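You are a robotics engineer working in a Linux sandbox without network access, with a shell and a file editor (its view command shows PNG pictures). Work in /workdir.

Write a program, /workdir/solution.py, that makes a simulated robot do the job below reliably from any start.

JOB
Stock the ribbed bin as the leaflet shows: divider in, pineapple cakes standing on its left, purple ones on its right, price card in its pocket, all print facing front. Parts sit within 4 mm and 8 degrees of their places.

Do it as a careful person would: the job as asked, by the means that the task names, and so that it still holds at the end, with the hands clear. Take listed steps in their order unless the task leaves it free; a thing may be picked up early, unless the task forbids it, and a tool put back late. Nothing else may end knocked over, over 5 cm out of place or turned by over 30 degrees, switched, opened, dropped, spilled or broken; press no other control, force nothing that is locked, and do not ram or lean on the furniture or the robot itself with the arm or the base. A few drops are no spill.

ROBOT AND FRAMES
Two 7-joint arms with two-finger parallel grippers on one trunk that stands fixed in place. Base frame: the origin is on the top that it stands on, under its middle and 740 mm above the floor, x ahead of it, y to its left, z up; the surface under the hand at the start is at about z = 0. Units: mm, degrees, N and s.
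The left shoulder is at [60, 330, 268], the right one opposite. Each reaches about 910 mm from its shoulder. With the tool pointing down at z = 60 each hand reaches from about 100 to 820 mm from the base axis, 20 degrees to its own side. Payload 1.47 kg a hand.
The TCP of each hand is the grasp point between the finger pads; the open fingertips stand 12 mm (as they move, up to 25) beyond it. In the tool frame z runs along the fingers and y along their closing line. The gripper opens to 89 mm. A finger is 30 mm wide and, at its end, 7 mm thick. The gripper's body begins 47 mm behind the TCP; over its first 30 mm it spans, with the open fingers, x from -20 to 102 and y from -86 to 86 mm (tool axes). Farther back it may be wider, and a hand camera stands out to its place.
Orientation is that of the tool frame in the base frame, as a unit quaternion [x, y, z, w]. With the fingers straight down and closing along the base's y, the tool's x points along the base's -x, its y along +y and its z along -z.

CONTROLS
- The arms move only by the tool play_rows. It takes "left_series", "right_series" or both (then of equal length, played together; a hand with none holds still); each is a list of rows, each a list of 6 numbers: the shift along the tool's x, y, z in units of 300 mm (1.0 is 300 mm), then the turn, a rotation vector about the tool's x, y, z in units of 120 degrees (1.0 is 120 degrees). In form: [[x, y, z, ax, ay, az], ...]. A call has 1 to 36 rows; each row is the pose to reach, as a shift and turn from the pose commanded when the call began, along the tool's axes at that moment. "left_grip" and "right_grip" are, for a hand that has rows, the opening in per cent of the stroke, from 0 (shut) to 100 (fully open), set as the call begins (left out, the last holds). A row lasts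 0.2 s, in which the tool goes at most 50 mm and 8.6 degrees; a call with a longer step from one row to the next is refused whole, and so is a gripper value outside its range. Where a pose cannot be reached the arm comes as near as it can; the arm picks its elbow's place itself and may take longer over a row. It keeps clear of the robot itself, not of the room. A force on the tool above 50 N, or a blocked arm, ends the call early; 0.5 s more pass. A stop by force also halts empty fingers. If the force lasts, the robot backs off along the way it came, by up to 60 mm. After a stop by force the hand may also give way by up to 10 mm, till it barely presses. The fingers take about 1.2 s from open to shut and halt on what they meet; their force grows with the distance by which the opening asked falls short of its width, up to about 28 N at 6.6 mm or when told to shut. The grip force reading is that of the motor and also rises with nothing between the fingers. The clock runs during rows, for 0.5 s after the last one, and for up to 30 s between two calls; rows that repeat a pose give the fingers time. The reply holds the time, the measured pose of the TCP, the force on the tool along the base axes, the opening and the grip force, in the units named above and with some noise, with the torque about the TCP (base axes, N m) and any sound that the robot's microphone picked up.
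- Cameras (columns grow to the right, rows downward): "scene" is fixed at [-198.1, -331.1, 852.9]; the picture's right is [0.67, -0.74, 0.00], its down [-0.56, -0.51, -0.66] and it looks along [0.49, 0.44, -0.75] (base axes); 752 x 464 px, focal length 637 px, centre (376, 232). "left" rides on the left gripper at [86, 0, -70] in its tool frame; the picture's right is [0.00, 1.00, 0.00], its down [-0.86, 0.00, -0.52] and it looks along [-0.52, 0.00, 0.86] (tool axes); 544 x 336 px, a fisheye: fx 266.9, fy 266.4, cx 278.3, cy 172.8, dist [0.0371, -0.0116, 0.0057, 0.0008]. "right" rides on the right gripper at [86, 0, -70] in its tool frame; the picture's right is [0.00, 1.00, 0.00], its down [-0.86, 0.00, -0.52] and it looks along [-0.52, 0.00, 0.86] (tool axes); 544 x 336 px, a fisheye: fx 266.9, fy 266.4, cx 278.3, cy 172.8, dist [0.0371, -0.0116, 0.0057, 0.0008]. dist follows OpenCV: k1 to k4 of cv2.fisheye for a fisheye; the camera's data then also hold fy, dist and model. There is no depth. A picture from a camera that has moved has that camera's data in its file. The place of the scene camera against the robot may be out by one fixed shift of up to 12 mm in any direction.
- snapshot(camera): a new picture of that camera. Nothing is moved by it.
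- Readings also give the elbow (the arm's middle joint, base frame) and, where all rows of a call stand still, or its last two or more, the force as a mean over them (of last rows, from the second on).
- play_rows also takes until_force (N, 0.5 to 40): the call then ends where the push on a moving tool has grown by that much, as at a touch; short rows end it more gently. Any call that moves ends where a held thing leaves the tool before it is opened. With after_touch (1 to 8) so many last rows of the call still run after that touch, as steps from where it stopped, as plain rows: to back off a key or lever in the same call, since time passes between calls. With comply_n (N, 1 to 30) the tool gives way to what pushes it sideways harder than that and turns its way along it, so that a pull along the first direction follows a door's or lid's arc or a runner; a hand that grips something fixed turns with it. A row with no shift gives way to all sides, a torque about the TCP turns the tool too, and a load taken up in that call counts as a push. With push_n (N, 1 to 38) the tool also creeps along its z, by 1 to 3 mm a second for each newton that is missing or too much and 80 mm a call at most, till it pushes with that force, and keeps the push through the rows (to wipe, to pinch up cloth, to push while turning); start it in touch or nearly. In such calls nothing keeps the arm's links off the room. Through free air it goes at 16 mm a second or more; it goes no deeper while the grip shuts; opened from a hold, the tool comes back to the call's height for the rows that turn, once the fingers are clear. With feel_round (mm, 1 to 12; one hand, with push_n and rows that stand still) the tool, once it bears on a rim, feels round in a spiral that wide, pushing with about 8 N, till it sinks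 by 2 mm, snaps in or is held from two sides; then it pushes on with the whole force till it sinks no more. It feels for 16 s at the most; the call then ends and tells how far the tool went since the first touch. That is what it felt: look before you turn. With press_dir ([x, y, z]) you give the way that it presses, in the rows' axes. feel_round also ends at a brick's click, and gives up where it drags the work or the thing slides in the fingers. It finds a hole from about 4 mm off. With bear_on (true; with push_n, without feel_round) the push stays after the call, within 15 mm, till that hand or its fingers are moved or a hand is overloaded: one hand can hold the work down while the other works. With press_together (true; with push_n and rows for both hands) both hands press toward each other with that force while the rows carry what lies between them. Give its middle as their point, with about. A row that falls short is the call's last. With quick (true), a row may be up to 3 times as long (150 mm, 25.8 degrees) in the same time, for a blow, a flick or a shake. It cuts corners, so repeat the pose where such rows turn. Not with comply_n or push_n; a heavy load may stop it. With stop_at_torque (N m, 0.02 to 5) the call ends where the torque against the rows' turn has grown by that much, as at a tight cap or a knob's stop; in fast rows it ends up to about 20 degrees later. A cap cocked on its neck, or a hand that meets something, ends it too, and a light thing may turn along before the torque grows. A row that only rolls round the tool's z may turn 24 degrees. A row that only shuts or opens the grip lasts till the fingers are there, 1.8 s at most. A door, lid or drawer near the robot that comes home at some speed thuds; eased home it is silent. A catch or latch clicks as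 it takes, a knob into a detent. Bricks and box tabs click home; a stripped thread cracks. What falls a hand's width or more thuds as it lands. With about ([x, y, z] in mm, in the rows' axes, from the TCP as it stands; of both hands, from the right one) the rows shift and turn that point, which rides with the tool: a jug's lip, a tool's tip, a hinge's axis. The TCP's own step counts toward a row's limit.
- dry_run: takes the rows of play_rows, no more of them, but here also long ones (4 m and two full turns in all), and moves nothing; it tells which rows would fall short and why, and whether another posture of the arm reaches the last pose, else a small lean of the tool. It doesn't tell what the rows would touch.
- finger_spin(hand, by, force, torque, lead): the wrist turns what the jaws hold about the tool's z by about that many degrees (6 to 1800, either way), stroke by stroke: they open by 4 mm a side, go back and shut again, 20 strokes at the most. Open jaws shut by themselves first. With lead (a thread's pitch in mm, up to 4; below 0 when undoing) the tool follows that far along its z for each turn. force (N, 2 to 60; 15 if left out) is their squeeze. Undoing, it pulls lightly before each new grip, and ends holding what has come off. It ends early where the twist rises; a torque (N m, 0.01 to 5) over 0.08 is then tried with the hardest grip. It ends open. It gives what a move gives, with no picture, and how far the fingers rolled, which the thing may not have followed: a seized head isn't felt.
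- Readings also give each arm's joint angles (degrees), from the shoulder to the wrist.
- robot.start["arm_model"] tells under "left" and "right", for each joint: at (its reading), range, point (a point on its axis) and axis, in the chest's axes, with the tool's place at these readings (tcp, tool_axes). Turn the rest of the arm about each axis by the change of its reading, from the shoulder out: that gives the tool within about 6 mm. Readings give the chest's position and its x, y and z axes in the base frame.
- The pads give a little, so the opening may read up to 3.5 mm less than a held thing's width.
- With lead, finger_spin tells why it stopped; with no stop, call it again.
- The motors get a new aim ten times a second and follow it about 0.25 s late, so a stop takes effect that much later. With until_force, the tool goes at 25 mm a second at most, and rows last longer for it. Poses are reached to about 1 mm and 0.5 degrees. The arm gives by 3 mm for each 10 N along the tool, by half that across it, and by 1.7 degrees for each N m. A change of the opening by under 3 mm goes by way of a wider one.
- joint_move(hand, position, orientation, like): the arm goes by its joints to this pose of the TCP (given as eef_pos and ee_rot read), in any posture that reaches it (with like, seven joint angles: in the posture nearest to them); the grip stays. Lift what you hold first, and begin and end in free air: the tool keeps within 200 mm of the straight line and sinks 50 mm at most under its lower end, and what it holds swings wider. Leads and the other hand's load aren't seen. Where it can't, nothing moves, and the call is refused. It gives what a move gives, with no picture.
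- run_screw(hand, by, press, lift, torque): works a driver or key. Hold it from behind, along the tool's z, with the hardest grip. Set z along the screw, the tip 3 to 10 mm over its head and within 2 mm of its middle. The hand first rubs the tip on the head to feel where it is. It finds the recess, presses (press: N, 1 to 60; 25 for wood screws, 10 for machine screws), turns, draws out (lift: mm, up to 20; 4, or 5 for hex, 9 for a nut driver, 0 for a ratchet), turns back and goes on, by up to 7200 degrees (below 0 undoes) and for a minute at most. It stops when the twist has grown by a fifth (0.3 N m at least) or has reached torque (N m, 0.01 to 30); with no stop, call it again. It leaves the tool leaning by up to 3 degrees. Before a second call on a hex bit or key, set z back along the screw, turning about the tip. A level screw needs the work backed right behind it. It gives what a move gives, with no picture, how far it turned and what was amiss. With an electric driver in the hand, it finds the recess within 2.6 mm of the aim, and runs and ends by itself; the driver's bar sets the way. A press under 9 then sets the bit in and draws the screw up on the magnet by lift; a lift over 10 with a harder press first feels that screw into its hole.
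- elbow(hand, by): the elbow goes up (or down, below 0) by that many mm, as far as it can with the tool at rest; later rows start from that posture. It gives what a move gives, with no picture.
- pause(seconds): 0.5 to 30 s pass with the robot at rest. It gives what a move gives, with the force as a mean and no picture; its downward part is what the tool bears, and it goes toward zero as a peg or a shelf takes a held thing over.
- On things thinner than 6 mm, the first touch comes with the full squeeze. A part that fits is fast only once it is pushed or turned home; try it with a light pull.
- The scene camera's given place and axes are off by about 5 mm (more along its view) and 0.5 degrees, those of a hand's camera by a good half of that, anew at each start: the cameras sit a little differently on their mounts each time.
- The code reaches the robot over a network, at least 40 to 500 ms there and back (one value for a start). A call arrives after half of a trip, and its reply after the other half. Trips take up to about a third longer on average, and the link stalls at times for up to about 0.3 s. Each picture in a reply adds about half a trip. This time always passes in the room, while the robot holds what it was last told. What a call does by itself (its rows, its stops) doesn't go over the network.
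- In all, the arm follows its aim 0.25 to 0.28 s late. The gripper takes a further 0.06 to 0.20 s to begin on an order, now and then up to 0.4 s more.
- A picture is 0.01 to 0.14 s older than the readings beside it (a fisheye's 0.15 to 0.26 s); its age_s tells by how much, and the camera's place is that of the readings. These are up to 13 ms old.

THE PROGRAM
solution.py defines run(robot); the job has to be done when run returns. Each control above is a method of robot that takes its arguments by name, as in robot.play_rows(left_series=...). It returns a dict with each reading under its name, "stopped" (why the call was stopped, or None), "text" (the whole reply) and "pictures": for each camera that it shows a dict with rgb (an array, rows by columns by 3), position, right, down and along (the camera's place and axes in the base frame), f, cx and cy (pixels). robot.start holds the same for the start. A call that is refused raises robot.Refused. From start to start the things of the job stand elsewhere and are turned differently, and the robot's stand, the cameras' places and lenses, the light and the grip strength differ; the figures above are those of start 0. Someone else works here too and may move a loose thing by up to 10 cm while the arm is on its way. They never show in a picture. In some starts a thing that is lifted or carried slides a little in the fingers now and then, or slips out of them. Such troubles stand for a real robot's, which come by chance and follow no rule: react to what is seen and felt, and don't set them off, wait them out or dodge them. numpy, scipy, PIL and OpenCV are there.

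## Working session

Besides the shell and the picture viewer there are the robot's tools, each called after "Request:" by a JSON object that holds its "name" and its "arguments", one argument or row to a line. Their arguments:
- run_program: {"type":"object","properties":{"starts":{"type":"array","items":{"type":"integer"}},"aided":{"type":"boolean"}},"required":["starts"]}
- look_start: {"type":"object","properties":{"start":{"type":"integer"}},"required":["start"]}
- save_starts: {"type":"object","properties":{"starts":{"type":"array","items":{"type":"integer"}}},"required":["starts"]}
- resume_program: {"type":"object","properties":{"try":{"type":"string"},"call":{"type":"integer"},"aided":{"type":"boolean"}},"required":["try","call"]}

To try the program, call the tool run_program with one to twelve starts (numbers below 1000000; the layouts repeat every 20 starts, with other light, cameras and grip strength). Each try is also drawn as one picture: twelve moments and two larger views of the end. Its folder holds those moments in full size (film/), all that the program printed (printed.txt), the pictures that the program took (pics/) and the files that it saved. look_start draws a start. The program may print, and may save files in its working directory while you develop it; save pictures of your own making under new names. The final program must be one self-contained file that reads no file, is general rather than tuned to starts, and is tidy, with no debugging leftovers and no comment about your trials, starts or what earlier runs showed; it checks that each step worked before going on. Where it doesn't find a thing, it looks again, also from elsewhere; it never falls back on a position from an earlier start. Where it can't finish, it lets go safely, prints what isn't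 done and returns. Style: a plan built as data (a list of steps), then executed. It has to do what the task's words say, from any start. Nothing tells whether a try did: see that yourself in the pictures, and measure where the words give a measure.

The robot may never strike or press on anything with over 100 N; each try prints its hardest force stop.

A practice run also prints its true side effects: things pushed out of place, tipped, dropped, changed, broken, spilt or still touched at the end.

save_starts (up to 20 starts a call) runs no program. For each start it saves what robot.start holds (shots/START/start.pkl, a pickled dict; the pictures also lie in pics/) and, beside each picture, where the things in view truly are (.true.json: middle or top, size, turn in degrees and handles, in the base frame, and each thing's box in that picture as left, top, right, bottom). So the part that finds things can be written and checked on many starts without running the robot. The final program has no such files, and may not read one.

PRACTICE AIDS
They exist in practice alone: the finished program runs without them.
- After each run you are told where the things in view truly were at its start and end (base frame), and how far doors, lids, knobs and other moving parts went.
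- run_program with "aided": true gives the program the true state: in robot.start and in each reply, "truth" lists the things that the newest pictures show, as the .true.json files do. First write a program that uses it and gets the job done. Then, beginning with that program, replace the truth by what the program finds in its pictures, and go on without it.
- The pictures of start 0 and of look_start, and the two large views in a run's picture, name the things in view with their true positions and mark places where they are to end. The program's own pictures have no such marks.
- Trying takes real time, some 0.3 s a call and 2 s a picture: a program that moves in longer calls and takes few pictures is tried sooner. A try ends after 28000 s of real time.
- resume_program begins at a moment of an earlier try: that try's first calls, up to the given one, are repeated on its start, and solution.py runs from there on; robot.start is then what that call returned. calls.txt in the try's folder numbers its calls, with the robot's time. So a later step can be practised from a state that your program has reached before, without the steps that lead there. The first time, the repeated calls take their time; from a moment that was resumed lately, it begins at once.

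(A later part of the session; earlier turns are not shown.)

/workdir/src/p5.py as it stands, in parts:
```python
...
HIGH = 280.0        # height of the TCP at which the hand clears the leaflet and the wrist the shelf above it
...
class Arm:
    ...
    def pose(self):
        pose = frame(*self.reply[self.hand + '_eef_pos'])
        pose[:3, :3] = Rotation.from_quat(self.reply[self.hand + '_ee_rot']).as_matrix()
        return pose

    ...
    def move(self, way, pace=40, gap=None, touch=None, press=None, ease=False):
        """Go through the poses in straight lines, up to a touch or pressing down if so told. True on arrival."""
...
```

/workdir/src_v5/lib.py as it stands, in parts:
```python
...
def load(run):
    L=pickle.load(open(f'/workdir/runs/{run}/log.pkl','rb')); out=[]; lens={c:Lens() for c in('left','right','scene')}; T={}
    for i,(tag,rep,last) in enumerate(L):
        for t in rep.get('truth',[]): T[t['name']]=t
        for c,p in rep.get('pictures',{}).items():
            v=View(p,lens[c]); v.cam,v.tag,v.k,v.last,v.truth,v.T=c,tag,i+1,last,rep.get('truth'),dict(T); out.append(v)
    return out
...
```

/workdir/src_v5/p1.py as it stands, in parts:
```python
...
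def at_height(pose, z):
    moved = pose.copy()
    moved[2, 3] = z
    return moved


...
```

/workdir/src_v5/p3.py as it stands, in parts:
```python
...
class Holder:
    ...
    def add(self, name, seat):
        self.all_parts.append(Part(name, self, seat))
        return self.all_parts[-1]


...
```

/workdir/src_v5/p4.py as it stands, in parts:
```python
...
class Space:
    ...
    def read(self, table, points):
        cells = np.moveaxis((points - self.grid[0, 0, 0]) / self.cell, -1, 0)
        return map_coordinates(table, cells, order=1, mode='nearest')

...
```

```bash
cd /workdir/src && ls -la && cat build.sh && wc -l p*.py && cat p5.py
```

```text
total 69228
drwxr-xr-x  3 agent agent     4096 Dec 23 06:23 .
drwxr-xr-x 14 agent agent     4096 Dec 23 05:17 ..
-rwxr-xr-x  1 agent agent      296 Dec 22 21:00 build.sh
-rw-r--r--  1 agent agent      712 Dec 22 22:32 calls.py
-rw-r--r--  1 agent agent     1109 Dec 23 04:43 card.py
drwxr-xr-x  2 agent agent     4096 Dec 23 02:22 cases
-rw-r--r--  1 agent agent     1240 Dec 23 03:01 drop.py
-rw-r--r--  1 agent agent      779 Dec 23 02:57 drop2.py
-rw-r--r--  1 agent agent      548 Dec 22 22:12 ev.py
-rw-r--r--  1 agent agent     1511 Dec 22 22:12 ev2.py
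-rw-r--r--  1 agent agent     1453 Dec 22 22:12 ev3.py
-rw-r--r--  1 agent agent      627 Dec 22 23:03 ev4.py
-rw-r--r--  1 agent agent      599 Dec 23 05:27 evt.py
-rw-r--r--  1 agent agent     1592 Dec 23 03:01 fake.py
-rw-r--r--  1 agent agent     2099 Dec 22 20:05 lib.py
-rw-r--r--  1 agent agent     2008 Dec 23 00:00 lib2.py
-rw-r--r--  1 agent agent     1374 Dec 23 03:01 lib3.py
-rw-r--r--  1 agent agent     1587 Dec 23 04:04 mkcard.py
-rw-r--r--  1 agent agent      814 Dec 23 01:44 mkset.py
-rw-r--r--  1 agent agent     2720 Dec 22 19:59 mount.pkl
-rw-r--r--  1 agent agent      124 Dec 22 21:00 only_survey.py
-rw-r--r--  1 agent agent      338 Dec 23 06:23 opening.py
-rw-r--r--  1 agent agent     8124 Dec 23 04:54 p1.py
-rw-r--r--  1 agent agent    10740 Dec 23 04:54 p2.py
-rw-r--r--  1 agent agent    12020 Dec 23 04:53 p3.py
-rw-r--r--  1 agent agent     6901 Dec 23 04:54 p4.py
-rw-r--r--  1 agent agent     8361 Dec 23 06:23 p5.py
-rw-r--r--  1 agent agent    17430 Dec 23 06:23 p6.py
-rw-r--r--  1 agent agent    15592 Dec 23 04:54 p7.py
-rw-r--r--  1 agent agent      390 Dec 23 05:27 p8.py
-rwxr-xr-x  1 agent agent      558 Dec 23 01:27 pr.sh
-rw-r--r--  1 agent agent      400 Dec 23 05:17 pushtest.py
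-rw-r--r--  1 agent agent     1164 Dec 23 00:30 replay.py
-rw-r--r--  1 agent agent 70466603 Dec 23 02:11 set.pkl
-rw-r--r--  1 agent agent     1184 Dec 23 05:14 shelf.py
-rw-r--r--  1 agent agent     4962 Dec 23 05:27 spy.py
-rw-r--r--  1 agent agent      438 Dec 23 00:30 state.py
-rw-r--r--  1 agent agent      133 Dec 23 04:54 sub.py
-rw-r--r--  1 agent agent      849 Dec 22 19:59 t1.py
-rw-r--r--  1 agent agent     1199 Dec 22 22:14 t10.py
-rw-r--r--  1 agent agent     1149 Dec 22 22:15 t11.py
-rw-r--r--  1 agent agent      998 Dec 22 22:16 t12.py
-rw-r--r--  1 agent agent      706 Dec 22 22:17 t13.py
-rw-r--r--  1 agent agent      355 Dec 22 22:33 t14.py
-rw-r--r--  1 agent agent     1195 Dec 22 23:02 t15.py
-rw-r--r--  1 agent agent      434 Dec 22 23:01 t15b.py
-rw-r--r--  1 agent agent      246 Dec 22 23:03 t16.py
-rw-r--r--  1 agent agent      394 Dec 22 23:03 t17.py
-rw-r--r--  1 agent agent      302 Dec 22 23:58 t18.py
-rw-r--r--  1 agent agent      109 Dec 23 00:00 t19.py
-rw-r--r--  1 agent agent      471 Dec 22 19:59 t2.py
-rw-r--r--  1 agent agent      959 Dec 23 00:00 t20.py
-rw-r--r--  1 agent agent      895 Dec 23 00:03 t21.py
-rw-r--r--  1 agent agent      416 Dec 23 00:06 t22.py
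-rw-r--r--  1 agent agent      370 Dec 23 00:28 t23.py
-rw-r--r--  1 agent agent      194 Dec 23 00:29 t24.py
-rw-r--r--  1 agent agent      861 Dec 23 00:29 t25.py
-rw-r--r--  1 agent agent      670 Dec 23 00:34 t26.py
-rw-r--r--  1 agent agent      676 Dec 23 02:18 t27.py
-rw-r--r--  1 agent agent      795 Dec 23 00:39 t28.py
-rw-r--r--  1 agent agent     1385 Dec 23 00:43 t29.py
-rw-r--r--  1 agent agent      263 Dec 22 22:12 t3.py
-rw-r--r--  1 agent agent      402 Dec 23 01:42 t30.py
-rw-r--r--  1 agent agent     1226 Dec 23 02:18 t31.py
-rw-r--r--  1 agent agent      661 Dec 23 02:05 t32.py
-rw-r--r--  1 agent agent      541 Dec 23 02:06 t33.py
-rw-r--r--  1 agent agent      703 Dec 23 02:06 t34.py
-rw-r--r--  1 agent agent     1034 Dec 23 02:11 t35.py
-rw-r--r--  1 agent agent     2491 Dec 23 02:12 t36.py
-rw-r--r--  1 agent agent     1053 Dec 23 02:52 t37.py
-rw-r--r--  1 agent agent     1546 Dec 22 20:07 t4.py
-rw-r--r--  1 agent agent      310 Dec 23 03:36 t40.py
-rw-r--r--  1 agent agent      623 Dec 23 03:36 t41.py
-rw-r--r--  1 agent agent      279 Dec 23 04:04 t42.py
-rw-r--r--  1 agent agent      925 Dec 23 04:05 t43.py
-rw-r--r--  1 agent agent     1749 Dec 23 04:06 t44.py
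-rw-r--r--  1 agent agent     1925 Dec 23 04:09 t45.py
-rw-r--r--  1 agent agent      746 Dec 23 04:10 t46.py
-rw-r--r--  1 agent agent     1369 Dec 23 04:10 t47.py
-rw-r--r--  1 agent agent     1660 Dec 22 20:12 t5.py
-rw-r--r--  1 agent agent      867 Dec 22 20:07 t6.py
-rw-r--r--  1 agent agent     2206 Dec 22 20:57 t7.py
-rw-r--r--  1 agent agent     1001 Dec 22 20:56 t8.py
-rw-r--r--  1 agent agent     2529 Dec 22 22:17 t9.py
-rw-r--r--  1 agent agent     1933 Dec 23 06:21 unfold.py
-rw-r--r--  1 agent agent     1960 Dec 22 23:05 x1.py
-rw-r--r--  1 agent agent      474 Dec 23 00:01 x2.py
-rw-r--r--  1 agent agent     2183 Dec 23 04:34 x3.py
#!/bin/bash
# build.sh [extra dev files]: with no arguments the final program
cd /workdir/src; cat p[1-9].py "$@" > /workdir/solution.py; python -m pyflakes /workdir/solution.py 2>/dev/null | head; python -c "import ast;ast.parse(open('/workdir/solution.py').read())"; wc -l /workdir/solution.py
  210 p1.py
  213 p2.py
  269 p3.py
  122 p4.py
  170 p5.py
  369 p6.py
  287 p7.py
   13 p8.py
    8 pushtest.py
 1661 total


# ---------------------------------------------------------------- the arms

HOVER = 185.0       # height of the TCP at which an empty hand travels and looks
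HIGH = 280.0        # height of the TCP at which the hand clears the leaflet and the wrist the shelf above it
CLEAR = 130.0       # height at which the lower edge of a part is carried


class Arm:
    """One arm with its gripper and camera."""

    def __init__(self, robot, hand):
        self.robot, self.hand, self.reply = robot, hand, robot.start
        self.side = 1 if hand == 'left' else -1
        self.shoulder = np.array([60.0, 330.0 * self.side])
        self.rest = tool(310, 560, 270, -140) if hand == 'left' else tool(370, -450, 270, 160)
        self.aim, self.lens, self.opening = self.pose, Lens(), self.gap

    @property
    def pose(self):
        pose = frame(*self.reply[self.hand + '_eef_pos'])
        pose[:3, :3] = Rotation.from_quat(self.reply[self.hand + '_ee_rot']).as_matrix()
        return pose

    @property
    def gap(self):
        return self.reply[self.hand + '_finger_gap']

    @property
    def force(self):
        return np.array(self.reply[self.hand + '_wrist_force'])

    @property
    def angles(self):
        return np.array(self.reply[self.hand + '_joint angles'])

    def splay(self):
        """How far the elbow is turned out of its upright place."""
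        return abs(self.angles[[2, 4]]).max()

    def bearing(self, pose):
        """The direction of the wrist from the shoulder."""
        return heading(carry(pose, [0, 0, -250])[:2] - self.shoulder)

    def roll(self, pose):
        """How far the last joint has to be turned from its middle."""
        return wrap(self.bearing(pose) - yaw_of(pose) - 180)

    def posture(self, pose):
        """About the joint angles at which the arm reaches a pose with its elbow up."""
        return np.array([-self.side * self.bearing(pose), -25, 0, 140, 0, 65, -self.side * self.roll(pose)])

    def tool_at(self, angles):
        """The pose of the tool at these joint angles."""
        model, pose = self.robot.start['arm_model'][self.hand], frame(*self.reply['chest position'])
        for point, axis, turn in zip(np.array(model['point']), np.array(model['axis']), angles - model['at']):
            pose = pose @ twist([*point, *axis * turn]) @ frame(*-point)
        return pose @ np.vstack([np.transpose([*model['tool_axes'], model['tcp']]), [0, 0, 0, 1]])

    def crowding(self, pose):
        """By how much a pose brings the hand too near a pillar of the robot, or too far from its shoulder."""
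        tcp, wrist, camera = carry(pose, [(0, 0, 0), (0, 0, -250), (100, 0, -60)])[:, :2]
        own, other, span = self.shoulder, self.shoulder * [1, -1], np.linalg.norm
        return sum(max(0, lack) for lack in (
            188 - span(wrist - own), 100 - span(camera - own), 228 - span(wrist - other), 170 - span(camera - other),
            210 - span(tcp - other), span(tcp - own) - 740))

    def rows(self, poses):
        return [(between(self.aim, pose) / [300, 300, 300, 120, 120, 120]).tolist() for pose in poses]

    def can_reach(self, poses, any_posture=False):
        text = self.robot.dry_run(**{self.hand + '_series': self.rows(poses)})['text']
        return 'fall short' not in text or (any_posture and 'another posture' in text)

    def move(self, way, pace=40, gap=None, touch=None, press=None, ease=False):
        """Go through the poses in straight lines, up to a touch or pressing down if so told. True on arrival."""
        poses, start = [], self.aim
        for pose in way:
            step = between(start, pose)
            count = int(np.ceil(max(np.linalg.norm(step[:3]) / pace, np.linalg.norm(step[3:]) / 6, 1)))
            poses += [start @ twist(step * k / count) for k in range(1, count + 1)]
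            start = pose
        if ease:
            poses[-1:] = [start @ twist(-step / count * left) for left in (0.35, 0.12, 0.03, 0)]
        options = {name: force for name, force in (('until_force', touch), ('push_n', press)) if force}
        if gap is not None:
            self.opening = gap
            options[self.hand + '_grip'] = float(min(gap / 0.888, 100))
        for done in range(0, len(poses), 36):
            batch = poses[done:done + 36]
            self.reply = self.robot.play_rows(**{self.hand + '_series': self.rows(batch)}, **options)
            if self.reply['stopped'] or 'out of reach' in self.reply['text']:
                self.aim = self.pose
                if 'changed' in (self.reply['stopped'] or ''):
                    self.aim[:3, :3] = batch[-1][:3, :3]
                return False
            self.aim = batch[-1].copy()
        return True

    def grip(self, gap):
        self.move([self.aim], gap=gap)

    def press(self, feel):
        """Press down lightly for a moment, or feel round for an opening."""
        options = {self.hand + '_series': [[0] * 6] * (2 if feel else 10)} | ({'feel_round': 3} if feel else {})
        self.reply = self.robot.play_rows(push_n=6, press_dir=(-self.aim[2, :3]).tolist(), **options)
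        self.aim = self.pose

    def rise(self, height, pace=20):
        return self.move([at_height(self.aim, max(height, self.aim[2, 3]))], pace, ease=True)

    def unfold(self):
        """Go to rest from any posture in level steps, since one long move could swing the wrist up into the shelf."""
        self.move([at_height(self.aim, min(self.aim[2, 3], HIGH))], pace=25, ease=True)
        ahead, height = max(self.aim[0, 3], 420), self.aim[2, 3]

        def stray(angles, wish):
            pose = self.tool_at(angles)
            return np.r_[pose[2, 3] - height, 250 * pose[:2, 2], max(pose[0, 3] - ahead, 0), (angles - wish) / 10]

        for _ in range(12):
            if self.splay() > 15:
                step = self.posture(self.rest) - self.angles
                wish = self.angles + step * min(30 / abs(step[:6]).max(), 1)
                angles = least_squares(stray, self.angles, args=(wish,)).x
                self.travel(self.tool_at(angles), angles)
        self.travel(self.rest)

    def travel(self, pose, like=None):
        """Go to a pose in free air, elbow up unless the joint angles are given. True on arrival."""
        like, height = self.posture(pose) if like is None else like, self.aim[2, 3]
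        try:
            self.reply = self.robot.joint_move(hand=self.hand, position=pose[:3, 3].tolist(),
                                               orientation=Rotation.from_matrix(pose[:3, :3]).as_quat().tolist(),
                                               like=like.tolist())
        except self.robot.Refused:
            way = self.arc(pose)
            return self.can_reach(way) and self.move(way, ease=True)
        stopped = self.reply['stopped'] or ''
        self.aim = self.pose if stopped else pose.copy()
        if 'blocked' in stopped:
            self.move([at_height(self.aim, min(height, HIGH))], pace=15, ease=True)
        return not stopped

    def arc(self, goal):
        """Poses on a way round the shoulder that doesn't wind up the last joint."""
        def polar(pose):
            out = pose[:2, 3] - self.shoulder
            return np.array([heading(out), np.linalg.norm(out), pose[2, 3],
                             self.bearing(pose) - self.roll(pose) - 180, np.degrees(np.arcsin(pose[2, 0]))])

        way = np.linspace(polar(self.aim), polar(goal), 7)[1:-1]
        return [tool(*self.shoulder + frame(yaw=angle)[:2, 0] * radius, *rest) for angle, radius, *rest in way] + [goal]

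    def look(self, gap=None):
        """A picture, taken once the arm and the fingers have come to rest."""
        self.move([self.aim] * 2, gap=gap)
        return View(self.robot.snapshot(camera=self.hand)['pictures'][self.hand], self.lens)

    def look_from(self, poses, gap=None):
        """A picture from the first of the poses that is roomy and can be reached, or None."""
        for pose in sorted(poses, key=self.crowding)[:3]:
            if self.travel(pose):
                return self.look(gap)
        return None

    def over(self, spot, height, turn, lean, aside=0.0):
        """The pose over a spot at which the camera is turned that far from pointing away from the shoulder."""
        return tool(*spot[:2], height, heading(spot[:2] - self.shoulder) + turn - 180, lean) @ frame(y=aside)
```

```bash
cd /workdir/src && cat p6.py && cat opening.py && cat /tmp/b.py && cat unfold.py
```

```text
# ---------------------------------------------------------------- the job

class Trouble(Exception):
    """The job cannot go on."""


@dataclass(frozen=True, eq=False)
class Step:
    """One part to be put in the bin."""
    text: str
    name: str
    seat: np.ndarray


PLAN = [
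    Step('divider in its guides', 'divider', Bin.guides),
    *[Step(f'{name} cake in slot {round(slot[0, 3] / PITCH) + 3} from the front', name, slot)
      for name, column in CAKES.items() for slot in Bin.slots if slot[1, 3] == column],
    Step('price card in its pocket', 'card', Bin.pocket),
]


@dataclass(frozen=True, eq=False)
class Hold:
    """One way to hold a part: the arm, and the pose of its tool in the part's frame."""
    arm: Arm
    grasp: np.ndarray

    def cost(self, source, goal):
        poses = source @ self.grasp, goal @ self.grasp
        return (5 * tilt_of(self.grasp) + max(abs(self.arm.roll(pose)) for pose in poses)
                + sum(20 * self.arm.crowding(pose) + weight * np.linalg.norm(pose[:2, 3] - self.arm.shoulder)
                      for pose, weight in zip(poses, (0.4, 0.1))))


class Job:
    """The arms, what is known of the things on the table, and the moves that put a part in its place."""

    def __init__(self, robot):
        self.arms = [Arm(robot, 'right'), Arm(robot, 'left')]
        self.arm = None
        self.parts = []
        self.bin = Bin(self.parts)
        self.trays = [Tray('blue', self.parts), Tray('brown', self.parts)]
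        self.holders = [self.bin] + self.trays
        self.holds = {name: [Hold(arm, tool(0, offset, kind.grip + lean / 5, yaw, lean)) for arm in self.arms
                             for yaw in (90, -90) for lean in kind.leans for offset in kind.offsets]
                      for name, kind in KINDS.items()}
        self.attempts, self.barred = Counter(), set()

    def use(self, arm):
        """Work with this arm from now on, the other one standing aside."""
        for other in self.arms:
            if other is not arm and self.arm in (None, other):
                other.rise(HOVER)
                if not any(other.travel(other.rest) for _ in range(3)):
                    raise Trouble(f'the {other.hand} arm cannot get out of the way')
        self.arm = arm

    def nearest_arm(self, spot):
        return min(self.arms, key=lambda arm: np.linalg.norm(spot[:2] - arm.shoulder))

    # ------------------------------------------------------------ looking

    def survey(self):
        """Find the bin, learn how the cameras sit, and find the trays and what is in them."""
        for arm in sorted(self.arms, key=Arm.splay):
            arm.unfold()
        for arm in self.arms:
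            self.use(arm)
            spot = np.array([330, 110 + 290 * arm.side])
            view = arm.look_from([tool(*spot, 290, 180, 25)], gap=88)
            if self.bin.pose is None:
                self.locate(self.bin)
            self.calibrate()
            for tray in self.trays:
                pose = tray.seek(view, spot, 150) if view and tray.pose is None else None
                if pose is not None:
                    tray.pose = pose
                    tray.orient([view])
                    self.study(tray)
        for holder in self.trays * 2:
            if holder.pose is None or self.missing():
                self.study(holder, thorough=True)
        if self.missing():
            raise Trouble('not found: ' + ', '.join(self.missing()))

    def missing(self):
        """The names of the parts that are needed but not known to be anywhere."""
        names = [step.name for step in PLAN]
        return [name for name in KINDS for _ in range(names.count(name) - len(self.known(name)))]

    def known(self, name):
        return [part for part in self.parts if part.name == name and part.holder]

    def locate(self, holder, held=None):
        """Look for a bin or tray from high up: round its last place, then all over the table."""
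        spots = [np.array([330, y]) for y in (80, -150, 300, -330, 480)]
        if holder.pose is not None:
            spots = [holder.pose[:2, 3] + shift for shift in ((0, 0), (60, 80), (60, -80))] + spots
        for spot in spots:
            if not held and self.arm.crowding(tool(*spot, 0, 180)) > 0:
                self.use(self.nearest_arm(spot))
            poses = [self.arm.over(spot, HIGH, turn, 25) for turn in (0, 60, -60)]
            view = self.arm.look_from(poses, gap=None if held else 88)
            pose = view and holder.seek(view, spot, 170, self.in_hand(held))
            if pose is not None:
                known, holder.pose = holder.pose is not None, levelled(pose)
                if not known:
                    holder.orient([view])
                return
        raise Trouble(f'the {holder.name} is not to be seen')

    def calibrate(self):
        """Look at the empty bin from several sides to learn how this arm's camera sits, and where the pocket is."""
        arm, seen = self.arm, []
        for turn, lean, aside in 2 * [(0, 20, 0), (85, 10, 45), (-85, 5, -45), (40, 10, -45), (-40, 10, 45)]:
            spot = self.bin.pose[:3, 3]
            view = arm.look_from([arm.over(spot, 205, turn, lean, shift) for shift in (aside, 0, -aside)])
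            pose = view and self.bin.seek(view, spot, 130)
            if pose is None:
                continue
            self.bin.pose = levelled(pose)
            seen = [entry for entry in seen if distance(entry[1], pose) < 15] + [(view, pose)]
            views, poses = zip(*seen)
            if len(seen) >= 3 and self.bin.calibrate(views, poses) > 0.55:
                if self.bin.orient(views) or arm is not self.arms[0]:
                    return
        raise Trouble('the bin cannot be made out')

    def study(self, holder, thorough=False):
        """Look into a bin or tray from towards both its ends, and note what stands in it."""
        if holder.pose is None:
            self.locate(holder)
        self.use(self.arm if holder is self.bin else self.nearest_arm(holder.pose[:3, 3]))
        for _ in range(3):
            yaws = [-90, 90] if thorough else [-90]
            if holder is self.bin and not thorough:
                yaws = [min((-90, 90), key=lambda yaw: abs(self.arm.roll(holder.pose @ tool(0, 0, 200, yaw))))]
            views = []
            for yaw, end in itertools.product(yaws, (-1, 1)):
                poses = [holder.pose @ tool(end * x, holder.middle, 200, yaw) for x in (66, 44, 22, 0)]
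                view = self.arm.look_from(poses, gap=88)
                views += [view] if view else []
            if views and all([holder.follow(view) for view in views]):
                holder.take_stock(views)
                return
            self.locate(holder)
        raise Trouble(f'the {holder.name} cannot be made out')

    def in_hand(self, held):
        """The solid that the hand carries, where it hangs."""
        if not held:
            return []
        part, hold = held
        return [(part.kind.solid, self.arm.aim @ np.linalg.inv(hold.grasp))]

    def measure(self, part, view):
        """Bring the pose of the part and its holder up to date. False if the view doesn't bear them out."""
        if not part.holder.follow(view):
            return False
        if part.name in CAKES:
            offset = cake_offset(view, part.name, part.pose)
            if offset is None or colour_at(view, part.name, part.pose @ frame(y=offset)) < 0.6:
                return False
            part.seat, part.measured = part.seat @ frame(y=offset * (abs(offset) > 1.3)), True
        return True

    # ------------------------------------------------------------ choosing

    def goal(self, part, seat):
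        """The seat, turned round for the divider if that saves turning it."""
        turn = wrap(yaw_of(self.bin.pose @ seat) - yaw_of(part.pose))
        return seat @ HALF_TURN if part.name == 'divider' and abs(turn) > 90 else seat

    def stands_at(self, part, seat):
        """Whether the part has been seen to stand at this seat of the bin, print to the front."""
        if part.holder is not self.bin or (part.name in CAKES and not part.measured):
            return False
        off = between(self.goal(part, seat), part.seat)
        return np.linalg.norm(off[:3]) < (2.1 if part.name in CAKES else 4) and np.linalg.norm(off[3:]) < 6

    def steps_left(self):
        return [step for step in PLAN if not any(self.stands_at(part, step.seat) for part in self.known(step.name))]

    def best_hold(self, part, seat):
        """The cost of the best hold for taking the part to this seat of the bin, and that hold."""
        goal = self.bin.pose @ self.goal(part, seat)
        return min(((hold.cost(part.pose, goal) + 1e5 * ((part, hold) in self.barred), hold)
                    for hold in self.holds[part.name]), key=first)

    def choose(self, step):
        """The part for this step, such that the parts that are left suit the places that are left."""
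        there = self.bin.part_at(step.seat)
        if there and there.name == step.name:
            return there
        parts = [part for part in self.known(step.name)
                 if not any(self.stands_at(part, other.seat) for other in PLAN if other.name == step.name)]
        if not parts:
            raise Trouble(f'no {step.name} is to be found')
        steps = [other for other in self.steps_left() if other.name == step.name][:len(parts)]
        costs = [[self.best_hold(part, other.seat)[0] for part in parts] for other in steps]
        return parts[linear_sum_assignment(costs)[1][0]]

    # ------------------------------------------------------------ handling

    def attempt(self, step):
        """Take a part to the step's seat and look at the result. What is known afterwards tells how far that went."""
        self.attempts[step] += 1
        if self.attempts[step] > 8:
            raise Trouble(f'the {step.name} does not go in')
        part = self.choose(step)
        seat, (_, hold) = self.goal(part, step.seat), self.best_hold(part, step.seat)
        if self.hover(part, hold) and not self.stands_at(part, seat) and self.pick(part, hold, self.bin.pose @ seat):
            self.deliver(part, hold, seat)

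    def deliver(self, part, hold, seat):
        """Put the part that the fingers have closed on into the bin, or else back, and see where it is."""
        source = part.holder, part.seat
        held = replace(hold, grasp=hold.grasp.copy())
        held.grasp[1, 3] = local(part.pose, self.arm.pose[:3, 3])[1]
        part.holder, part.measured = None, False
        blocked = not self.place(part, held, self.bin, seat) and self.holding(part)
        if blocked:
            print(f'The {part.name} did not go in and is put back.')
            self.barred.add((part, hold))
            self.place(part, held, *source)
            self.set_down()
        elif part.holder is None:
            print(f'The {part.name} slipped out of the fingers.')
        if part.holder is None:
            self.recount([source[0], self.bin])
        elif part.name not in CAKES or not self.measure(part, self.arm.look()):
            self.review(part.holder)
        if blocked:
            self.locate(self.bin)
            self.review(self.bin)

    def review(self, holder):
        """Take stock of a holder anew, and go after whatever has gone missing from it."""
        self.study(holder)
        self.recount([])

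    def recount(self, holders):
        """Get back a part that has gone missing near the hand, or look for it, first in the given holders."""
        spot = self.arm.aim[:3, 3]
        self.arm.rise(HOVER)
        for name in self.missing():
            if name in CAKES:
                Rescue(self, name).run(spot)
        for holder in dict.fromkeys(holders + self.holders):
            if self.missing():
                self.study(holder)
        if self.missing():
            raise Trouble('lost: ' + ', '.join(self.missing()))

    def holding(self, part):
        return part.kind.widths[0] < self.arm.gap < part.kind.widths[1] and self.arm.opening == 0

    def hover(self, part, hold):
        """Bring the open hand over a part and look at it. False if it is out of reach or not where it was."""
        self.use(hold.arm)
        if not self.arm.travel(at_height(part.pose @ hold.grasp, HOVER)):
            self.barred.add((part, hold))
            return False
        if not self.measure(part, self.arm.look(gap=part.kind.opening)):
            self.review(part.holder)
            return False
        return True

    def pick(self, part, hold, goal):
        """Close the fingers on the part under the hand. False if that didn't work, with the hand free again."""
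        arm, holder, kind = self.arm, part.holder, part.kind
        grasp = part.pose @ hold.grasp
        if not (arm.can_reach([grasp]) and arm.can_reach([goal @ hold.grasp], any_posture=True)):
            self.barred.add((part, hold))
            return False
        grasp = at_height(grasp, self.lowest(holder, part.seat, grasp[2, 3]))
        arm.move([at_height(grasp, arm.aim[2, 3] - 10), raised(grasp, 40)], pace=25, ease=True)
        arm.move([grasp], pace=5, touch=6)
        if part.name in CAKES and 3 < arm.pose[2, 3] - grasp[2, 3] < 20:
            # The backs of the fingers have caught on the packs beside it: ease those apart.
            arm.move([at_height(grasp, arm.pose[2, 3] + 4)], gap=46)
            arm.grip(32)
            arm.move([grasp], pace=4, touch=6)
        if arm.pose[2, 3] - grasp[2, 3] < 10:
            arm.grip(0)
            if self.holding(part):
                return True
            arm.grip(kind.opening)
        arm.rise(HOVER)
        self.review(holder)
        return False

    def lowest(self, holder, seat, height):
        """The height down to which the TCP may go: next to the bin's back wall the fingers have little room."""
        return max(height, 86) if holder is self.bin and seat[0, 3] > 80 else height

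    def place(self, part, hold, holder, seat):
        """Carry the held part to a seat, lower it in and let go. False if it was lost or doesn't go in."""
        arm, home = self.arm, holder.pose @ seat @ hold.grasp
        height = CLEAR + part.kind.middle + hold.grasp[2, 3]
        if part.name in CAKES and np.linalg.norm(between(arm.aim, home)) < 25:
            above = arm.aim[2, 3] + 4
            arm.move([at_height(arm.aim, above), at_height(home, above)], pace=4, ease=True)
            if self.lower(part, hold, holder, seat, home):
                return True
        if not self.bring(part, hold, holder, seat, height):
            return False
        way = [holder.pose @ frame(x, 0, z) @ seat @ hold.grasp for x, z in self.entry(part, holder)]
        arm.move([at_height(way[0], height - 8)], pace=10, ease=True)
        arm.move(way[:-1], pace=5, touch=5)
        return self.holding(part) and self.lower(part, hold, holder, seat, way[-1])

    def entry(self, part, holder):
        """The way in, as offsets along the holder and up. The divider is lined up against the back wall first."""
        if part.name == 'divider' and holder is self.bin:
            return [(-8, 86), (6, 84), (4.8, 80)]
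        return [(0, 20)]

    def bring(self, part, hold, holder, seat, height):
        """Carry the held part over a seat and see where the holder is now. False if that fails or the part is lost."""
        arm = self.arm
        for _ in range(3):
            arm.rise(height)
            if not (self.holding(part) and arm.travel(at_height(holder.pose @ seat @ hold.grasp, height))):
                return False
            view = arm.look()
            if not self.holding(part):
                return False
            if holder.follow(view, self.in_hand((part, hold))):
                return True
            self.locate(holder, (part, hold))
        return False

    def lower(self, part, hold, holder, seat, via):
        """Lower the held part by way of a pose, and let go if it comes to stand at about the right height."""
        arm, home = self.arm, (holder.pose @ seat @ hold.grasp)[2, 3]
        bottom = self.lowest(holder, seat, home - 8)
        way = [via] if bottom < via[2, 3] < arm.aim[2, 3] else []
        touched = not arm.move(way + [at_height(via, bottom)], pace=5, touch=5)
        for feel in (False, True, True):
            if part.name == 'card' and self.holding(part) and 8 < arm.pose[2, 3] - home < 26:
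                arm.press(feel)
                touched = not arm.move([at_height(arm.aim, bottom)], pace=5, touch=5)
        if not (self.holding(part) and (touched or part.name in CAKES) and arm.pose[2, 3] - home < part.kind.sag):
            return False
        arm.grip(part.kind.opening + 0.5 if part.name in CAKES else 12)
        part.holder, part.seat = holder, seat
        arm.rise(HOVER)
        return True

    def set_down(self):
        """If the hand holds something, lower it until it touches, and let go."""
        arm = self.arm
        if arm and arm.opening == 0 and arm.gap > 0.8:
            arm.move([at_height(arm.aim, 40)], pace=5, touch=4)
            arm.grip(arm.gap + 8)
            arm.rise(HOVER)

    def withdraw(self):
        """Let go gently and take both hands out of the way."""
        self.set_down()
        for arm in self.arms:
            arm.rise(HOVER)
            if arm is self.arm:
                arm.travel(arm.rest)


def run(robot):
    spy = _Spy(robot); job = Job(spy)
    for arm in sorted(job.arms, key=Arm.splay): arm.unfold()
    for arm in job.arms:
        job.use(arm); arm.look_from([tool(330, 110 + 290 * arm.side, 290, 180, 25)], gap=88)
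    _pickle.dump(spy.log, open('log.pkl', 'wb')); print([a.angles.round().tolist() for a in job.arms])
SKIP=1
src=open('/workdir/src/unfold.py').read().replace('if steps: arm.unfold(goal)','arm.unfold()').replace('    else: move([at_height(arm.aim,min(arm.aim[2,3],HIGH))])\n    travel(goal)\n','').replace('round(T[:,0].max()-T[0,0])','round(max(carry(P,[(108,0,-100),(0,86,-60),(0,-86,-60)])[:,0].max() for P in path))')
exec(src)
tx=[285,385,385,335,375,335,378,385,385,335,285,285,335,385,285,335,385,385,385,335]
out=[]
for n,h,r in [(n,h,r) for n,r in S.items() for h in('left','right')]:
    o=sim(r,h,None,True); out.append((o[0],o[1],o[2]-tx[n%20],o[4],n,h))
for k,sg in ((0,-1),(1,1),(2,-1),(3,-1)): print(['wrist top','tcp low','hand x - tray x','moves'][k],sorted(out,key=lambda o:sg*o[k])[:3])
exec(open('/workdir/src/lib2.py').read())
S=pickle.load(open('/workdir/dev/starts.pkl','rb'))
class Fake:
    class Refused(Exception): pass
    def __init__(s,r): s.start=r; s.path={}
def ik(arm,pose,like,q0):
    m=arm.robot.start['arm_model'][arm.hand]; lo,hi=np.array(m['range']).T
    return least_squares(lambda q:np.r_[between(pose,arm.tool_at(q))*[1,1,1,5,5,5],(q-like)*.03],np.clip(q0,lo+1,hi-1),bounds=(lo,hi),xtol=1e-3,ftol=1e-3).x
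def sim(r,hand,goal,steps):
    arm=Arm(Fake(r),hand); arm.reply=dict(r); key=hand+'_joint angles'; path=[]
    def go(pose,like):
        q0=np.array(arm.reply[key]); q=ik(arm,pose,like,like); arm.reply[key]=q; arm.aim=pose
        path.extend(arm.tool_at(a) for a in np.linspace(q0,q,9))
    def move(way,**k): go(way[-1],np.array(arm.reply[key])); path.clear()
    arm.move=move; n=[0]
    def travel(pose,like=None): n[0]+=1; go(pose,arm.posture(pose) if like is None else like)
    arm.travel=travel
    if steps: arm.unfold(goal)
    else: move([at_height(arm.aim,min(arm.aim[2,3],HIGH))])
    travel(goal)
    W=np.array([carry(P,[0,0,-250]) for P in path]); T=np.array([P[:3,3] for P in path])
    return round(W[:,2].max()),round(T[:,2].min()),round(T[:,0].max()-T[0,0]),round(max(map(tilt_of,path))),n[0],round(T[:,1].min()),round(T[:,1].max())
if 'SKIP' not in globals():
  for hand in('left','right'):
    out=[]
    for n,r in S.items():
        arm=Arm(Fake(r),hand); goal=arm.rest
        out.append((sim(r,hand,goal,False),sim(r,hand,goal,True),n))
    print(hand,'(wrist top, tcp low, x gain, tilt, moves) direct / stepped')
    for o in sorted(out,reverse=True)[:7]: print('  ',o)
    print('   worst stepped',sorted(out,key=lambda o:-o[1][0])[:3],'lowest',min(o[1][1] for o in out),'x gain',max(o[1][2] for o in out),Counter(o[1][4] for o in out))
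    print('   y range',min(o[1][5] for o in out),max(o[1][6] for o in out),[o for o in out if o[2] in(1000,1010,514,700)])
```

```bash
cd /workdir/src && ./build.sh && time python /tmp/b.py; cat lib2.py | head -20; python - <<'E'
import pickle,numpy as np
S=pickle.load(open('/workdir/dev/starts.pkl','rb'))
tx=[285,385,385,335,375,335,378,385,385,335,285,285,335,385,285,335,385,385,385,335]
from scipy.spatial.transform import Rotation as R
seen=set()
for n,r in sorted(S.items()):
    if n%20 in seen and n not in (731,701,700,1000,1010,514,1055,1014,1034): continue
    seen.add(n%20)
    print(n,tx[n%20],np.round(r['right_eef_pos']),np.round(r['right_ee_rot'],2),np.round(r['right_joint angles']),np.round(r['left_eef_pos']),np.round(r['left_joint angles']))
E
```

```text
1653 /workdir/solution.py
wrist top [(546, 270, 133, 2, 400, 'left'), (543, 270, 247, 1, 1005, 'right'), (543, 270, 197, 1, 1001, 'right')]
tcp low [(520, 240, 292, 2, 305, 'right'), (520, 256, 226, 3, 1055, 'right'), (520, 260, 135, 4, 1053, 'right')]
hand x - tray x [(527, 270, 339, 2, 1010, 'right'), (526, 269, 330, 2, 1014, 'right'), (527, 270, 317, 2, 1034, 'right')]
moves [(534, 270, 278, 8, 1010, 'left'), (533, 270, 299, 6, 1000, 'left'), (520, 263, 169, 6, 7, 'left')]
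import pickle,glob,time,sys,re,ast
for f in sorted(glob.glob('/workdir/src/p[1-9].py')): exec(open(f).read())
exec('def '+'def '.join(open('/workdir/src/lib.py').read().split('\ndef ',2)[2].replace('\ndef ','\n\0').split('\0')).split('RUNS=')[0])
def log(run): return pickle.load(open(glob.glob(f'/workdir/runs/{run}*/log.pkl')[0],'rb'))
def views(run):
    L=log(run); txt=open(glob.glob(f'/workdir/runs/{run}*/printed.txt')[0]).read(); lens={c:Lens() for c in('left','right','scene')}; out=[]; T={}; last=None
    cals=[]
    for l in txt.split('\n'):
        if l.strip().startswith('cal '): cals.append(ast.literal_eval(l[l.rindex('['):]))
        elif l.strip().startswith('stock') and cals:
            c='right' if not lens['right'].known else 'left'
            if not lens[c].known: lens[c].mount,lens[c].known=cals[-1],True
            cals=[]
    for k,(name,tag,kw,r) in enumerate(L):
        if 'left_eef_pos' in r: last=r
        for t in r.get('truth',[]): T[t['name']]=t
        if name=='snapshot':
            c=kw['camera']; v=View(r['pictures'][c],lens[c]); v.cam,v.tag,v.k,v.last,v.truth,v.T=c,tag,k,last,r.get('truth'),dict(T); out.append(v)
    return out
def sheet(V,cols=3,sc=1):
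0 285 [462. -31. 300.] [0. 1. 0. 0.] [  28.    4.    9.  100.   -1.   76. -143.] [248. 684. 319.] [-92. -17.  26. 118.   8.  78. 111.]
1 385 [523.  23. 280.] [0. 1. 0. 0.] [  21.   22.   20.   81.   -8.   78. -138.] [350. 409. 326.] [-47. -39.  22. 132.  14.  85. 150.]
2 385 [ 409. -216.  264.] [-0.  1.  0.  0.] [  78.  -35.  -49.  131.  -27.   76. -138.] [351. 173. 331.] [  62.  -33.  -25.  127.  -13.   84. -138.]
3 335 [390. -38. 312.] [0. 1. 0. 0.] [  38.   -8.    4.  111.    0.   76. -139.] [230. 693. 291.] [-69. -15.   4. 122.   1.  73. 114.]
4 375 [507. -35. 324.] [0. 1. 0. 0.] [  11.   12.   26.   87.   -5.   82. -143.] [420. 438. 325.] [-31. -20.  12. 121.   4.  79. 159.]
5 335 [462.  37. 263.] [0. 1. 0. 0.] [  36.   13.    7.   95.   -2.   72. -136.] [400. 354. 283.] [-56. -37.  40. 132.  24.  79. 153.]
6 378 [570. -56. 262.] [0. 1. 0. 0.] [   4.   23.   31.   84.  -12.   76. -144.] [423. 482. 294.] [-28. -17.   5. 123.   2.  74. 156.]
7 385 [452. -99. 263.] [0. 1. 0. 0.] [  26.   -4.    4.  116.    0.   68. -150.] [553. 359. 263.] [ 102.  -36.  -87.  105.  -36.   80. -157.]
8 385 [463.  -3. 296.] [0. 1. 0. 0.] [  27.    8.   13.   96.   -2.   76. -140.] [384. 513. 314.] [-44. -21.  12. 124.   5.  77. 146.]
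9 335 [389.  46. 293.] [0. 1. 0. 0.] [  44.    4.    5.  102.   -0.   74. -131.] [393. 469. 363.] [ -6. -23. -13. 117.  -5.  86. 162.]
10 285 [463. -11. 288.] [0. 1. 0. 0.] [  37.    7.    2.   99.   -0.   74. -141.] [457. 450. 286.] [-24. -12.   7. 120.   2.  72. 162.]
11 285 [ 440. -143.  281.] [0. 1. 0. 0.] [  84.  -18.  -52.  119.  -15.   73. -141.] [404. 225. 307.] [  82.  -40.  -48.  125.  -29.   85. -135.]
12 335 [460. -53. 273.] [0. 1. 0. 0.] [  29.    2.    6.  107.   -0.   71. -145.] [344. 310. 342.] [  56.  -48.  -32.  130.  -23.   94. -148.]
13 385 [ 349. -177.  331.] [0. 1. 0. 0.] [  61.  -33.  -24.  127.  -13.   84. -138.] [422. 189. 278.] [  39.  -18.  -15.  126.   -5.   71. -154.]
14 285 [391.  12. 321.] [0. 1. 0. 0.] [  42.   -1.    4.  102.    0.   78. -134.] [ 73. 730. 274.] [-89. -15.   1. 125.   0.  70.  92.]
15 335 [385.  69. 348.] [0. 1. 0. 0.] [  46.    8.    5.   88.   -1.   84. -129.] [371. 447. 310.] [-34. -29.  11. 130.   5.  78. 154.]
16 385 [391. -16. 361.] [0. 1. 0. 0.] [  39.   -4.    4.   99.    0.   84. -137.] [410. 342. 317.] [-59. -37.  42. 125.  24.  85. 154.]
17 385 [390.  32. 358.] [0. 1. 0. 0.] [  44.    3.    4.   92.   -0.   85. -132.] [314. 422. 370.] [-53. -43.  20. 127.  14.  94. 143.]
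18 385 [462.  34. 265.] [0. 1. 0. 0.] [  35.   13.    8.   95.   -2.   72. -136.] [427. 493. 285.] [-52. -16.  25. 123.   7.  72. 150.]
19 335 [ 439. -146.  275.] [0. 1. 0. 0.] [  83.  -18.  -51.  120.  -15.   72. -142.] [439. 246. 304.] [  71.  -28.  -47.  122.  -21.   79. -149.]
514 285 [462.  33. 359.] [0. 1. 0. 0.] [ -12.   42.   90.   76.  -43.  101. -112.] [368. 546. 313.] [-41. -20.   5. 123.   2.  77. 143.]
700 285 [463. -14. 369.] [0. 1. 0. 0.] [ 155.  -37.  -86.   82.  -38.   99. -116.] [439. 467. 280.] [-34. -15.  12. 123.   3.  71. 157.]
701 385 [462.  20. 355.] [0. 1. 0. 0.] [  34.   12.    9.   82.   -2.   87. -138.] [364. 424. 314.] [-37. -33.  15. 132.   8.  80. 154.]
731 285 [ 370. -127.  301.] [0. 1. 0. 0.] [  58.  -23.  -20.  126.   -8.   76. -139.] [402. 230. 370.] [ 119.  -69.  -46.  110.  -50.  119. -111.]
1000 285 [388. -49. 322.] [0. 1. 0. 0.] [  36.   -9.    4.  112.    1.   78. -140.] [481. 354. 285.] [ -92.   49.  114.  116.  -44.   90. -147.]
1010 285 [557. -58. 272.] [0. 1. 0. 0.] [   4.   20.   31.   87.  -10.   76. -144.] [411. 368. 367.] [ -72.   79.  139.  110.  -56.  130. -125.]
1014 285 [516.  18. 269.] [0. 1. 0. 0.] [  23.   20.   18.   85.   -6.   76. -139.] [376. 417. 318.] [-52. -34.  27. 129.  15.  82. 149.]
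1034 285 [498.  10. 273.] [0. 1. 0. 0.] [  22.   16.   19.   90.   -5.   75. -139.] [385. 472. 285.] [-48. -26.  20. 131.   9.  74. 148.]
1055 335 [459.  57. 261.] [-0.  1.  0.  0.] [   6.   21.   46.   91.  -16.   74. -126.] [406. 466. 265.] [-33. -21.  10. 131.   4.  69. 155.]
real	0m28.079s
user	0m28.183s
sys	0m0.060s
```

```bash
cd /workdir/src && cat sub.py && python - <<'E'
s=open('p5.py').read()
old="""        self.move([at_height(self.aim, min(self.aim[2, 3], HIGH))], pace=25, ease=True)
        ahead, height = max(self.aim[0, 3], 420), self.aim[2, 3]
"""
new="""        start = self.aim.copy()
        start[:3, 3] = np.minimum(start[:3, 3], [AHEAD, np.inf, HIGH])
        self.move([start], pace=30, ease=True)
        height = self.aim[2, 3]
"""
assert old in s
s=s.replace(old,new).replace("max(pose[0, 3] - ahead, 0)","max(pose[0, 3] - AHEAD, 0)")
s=s.replace("CLEAR = 130.0","AHEAD = 410.0       # how far out the TCP may be for the hand to turn round clear of the wall\nCLEAR = 130.0")
open('p5.py','w').write(s)
E
./build.sh && time python /tmp/b.py
```

```text
def sub(f,*pairs):
    p=open(f).read()
    for a,b in pairs:
        assert a in p,(f,a); p=p.replace(a,b)
    open(f,'w').write(p)
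1656 /workdir/solution.py
wrist top [(546, 270, 133, 2, 400, 'left'), (543, 270, 87, 2, 723, 'left'), (541, 270, 110, 2, 5, 'left')]
tcp low [(520, 240, 176, 2, 305, 'right'), (520, 256, 188, 3, 1055, 'right'), (520, 260, 100, 3, 1053, 'right')]
hand x - tray x [(535, 270, 276, 8, 1010, 'left'), (536, 270, 275, 1, 314, 'right'), (533, 270, 268, 2, 1054, 'right')]
moves [(533, 270, 267, 8, 1000, 'left'), (535, 270, 276, 8, 1010, 'left'), (534, 270, 144, 6, 731, 'left')]
real	0m38.131s
user	0m38.271s
sys	0m0.048s
```

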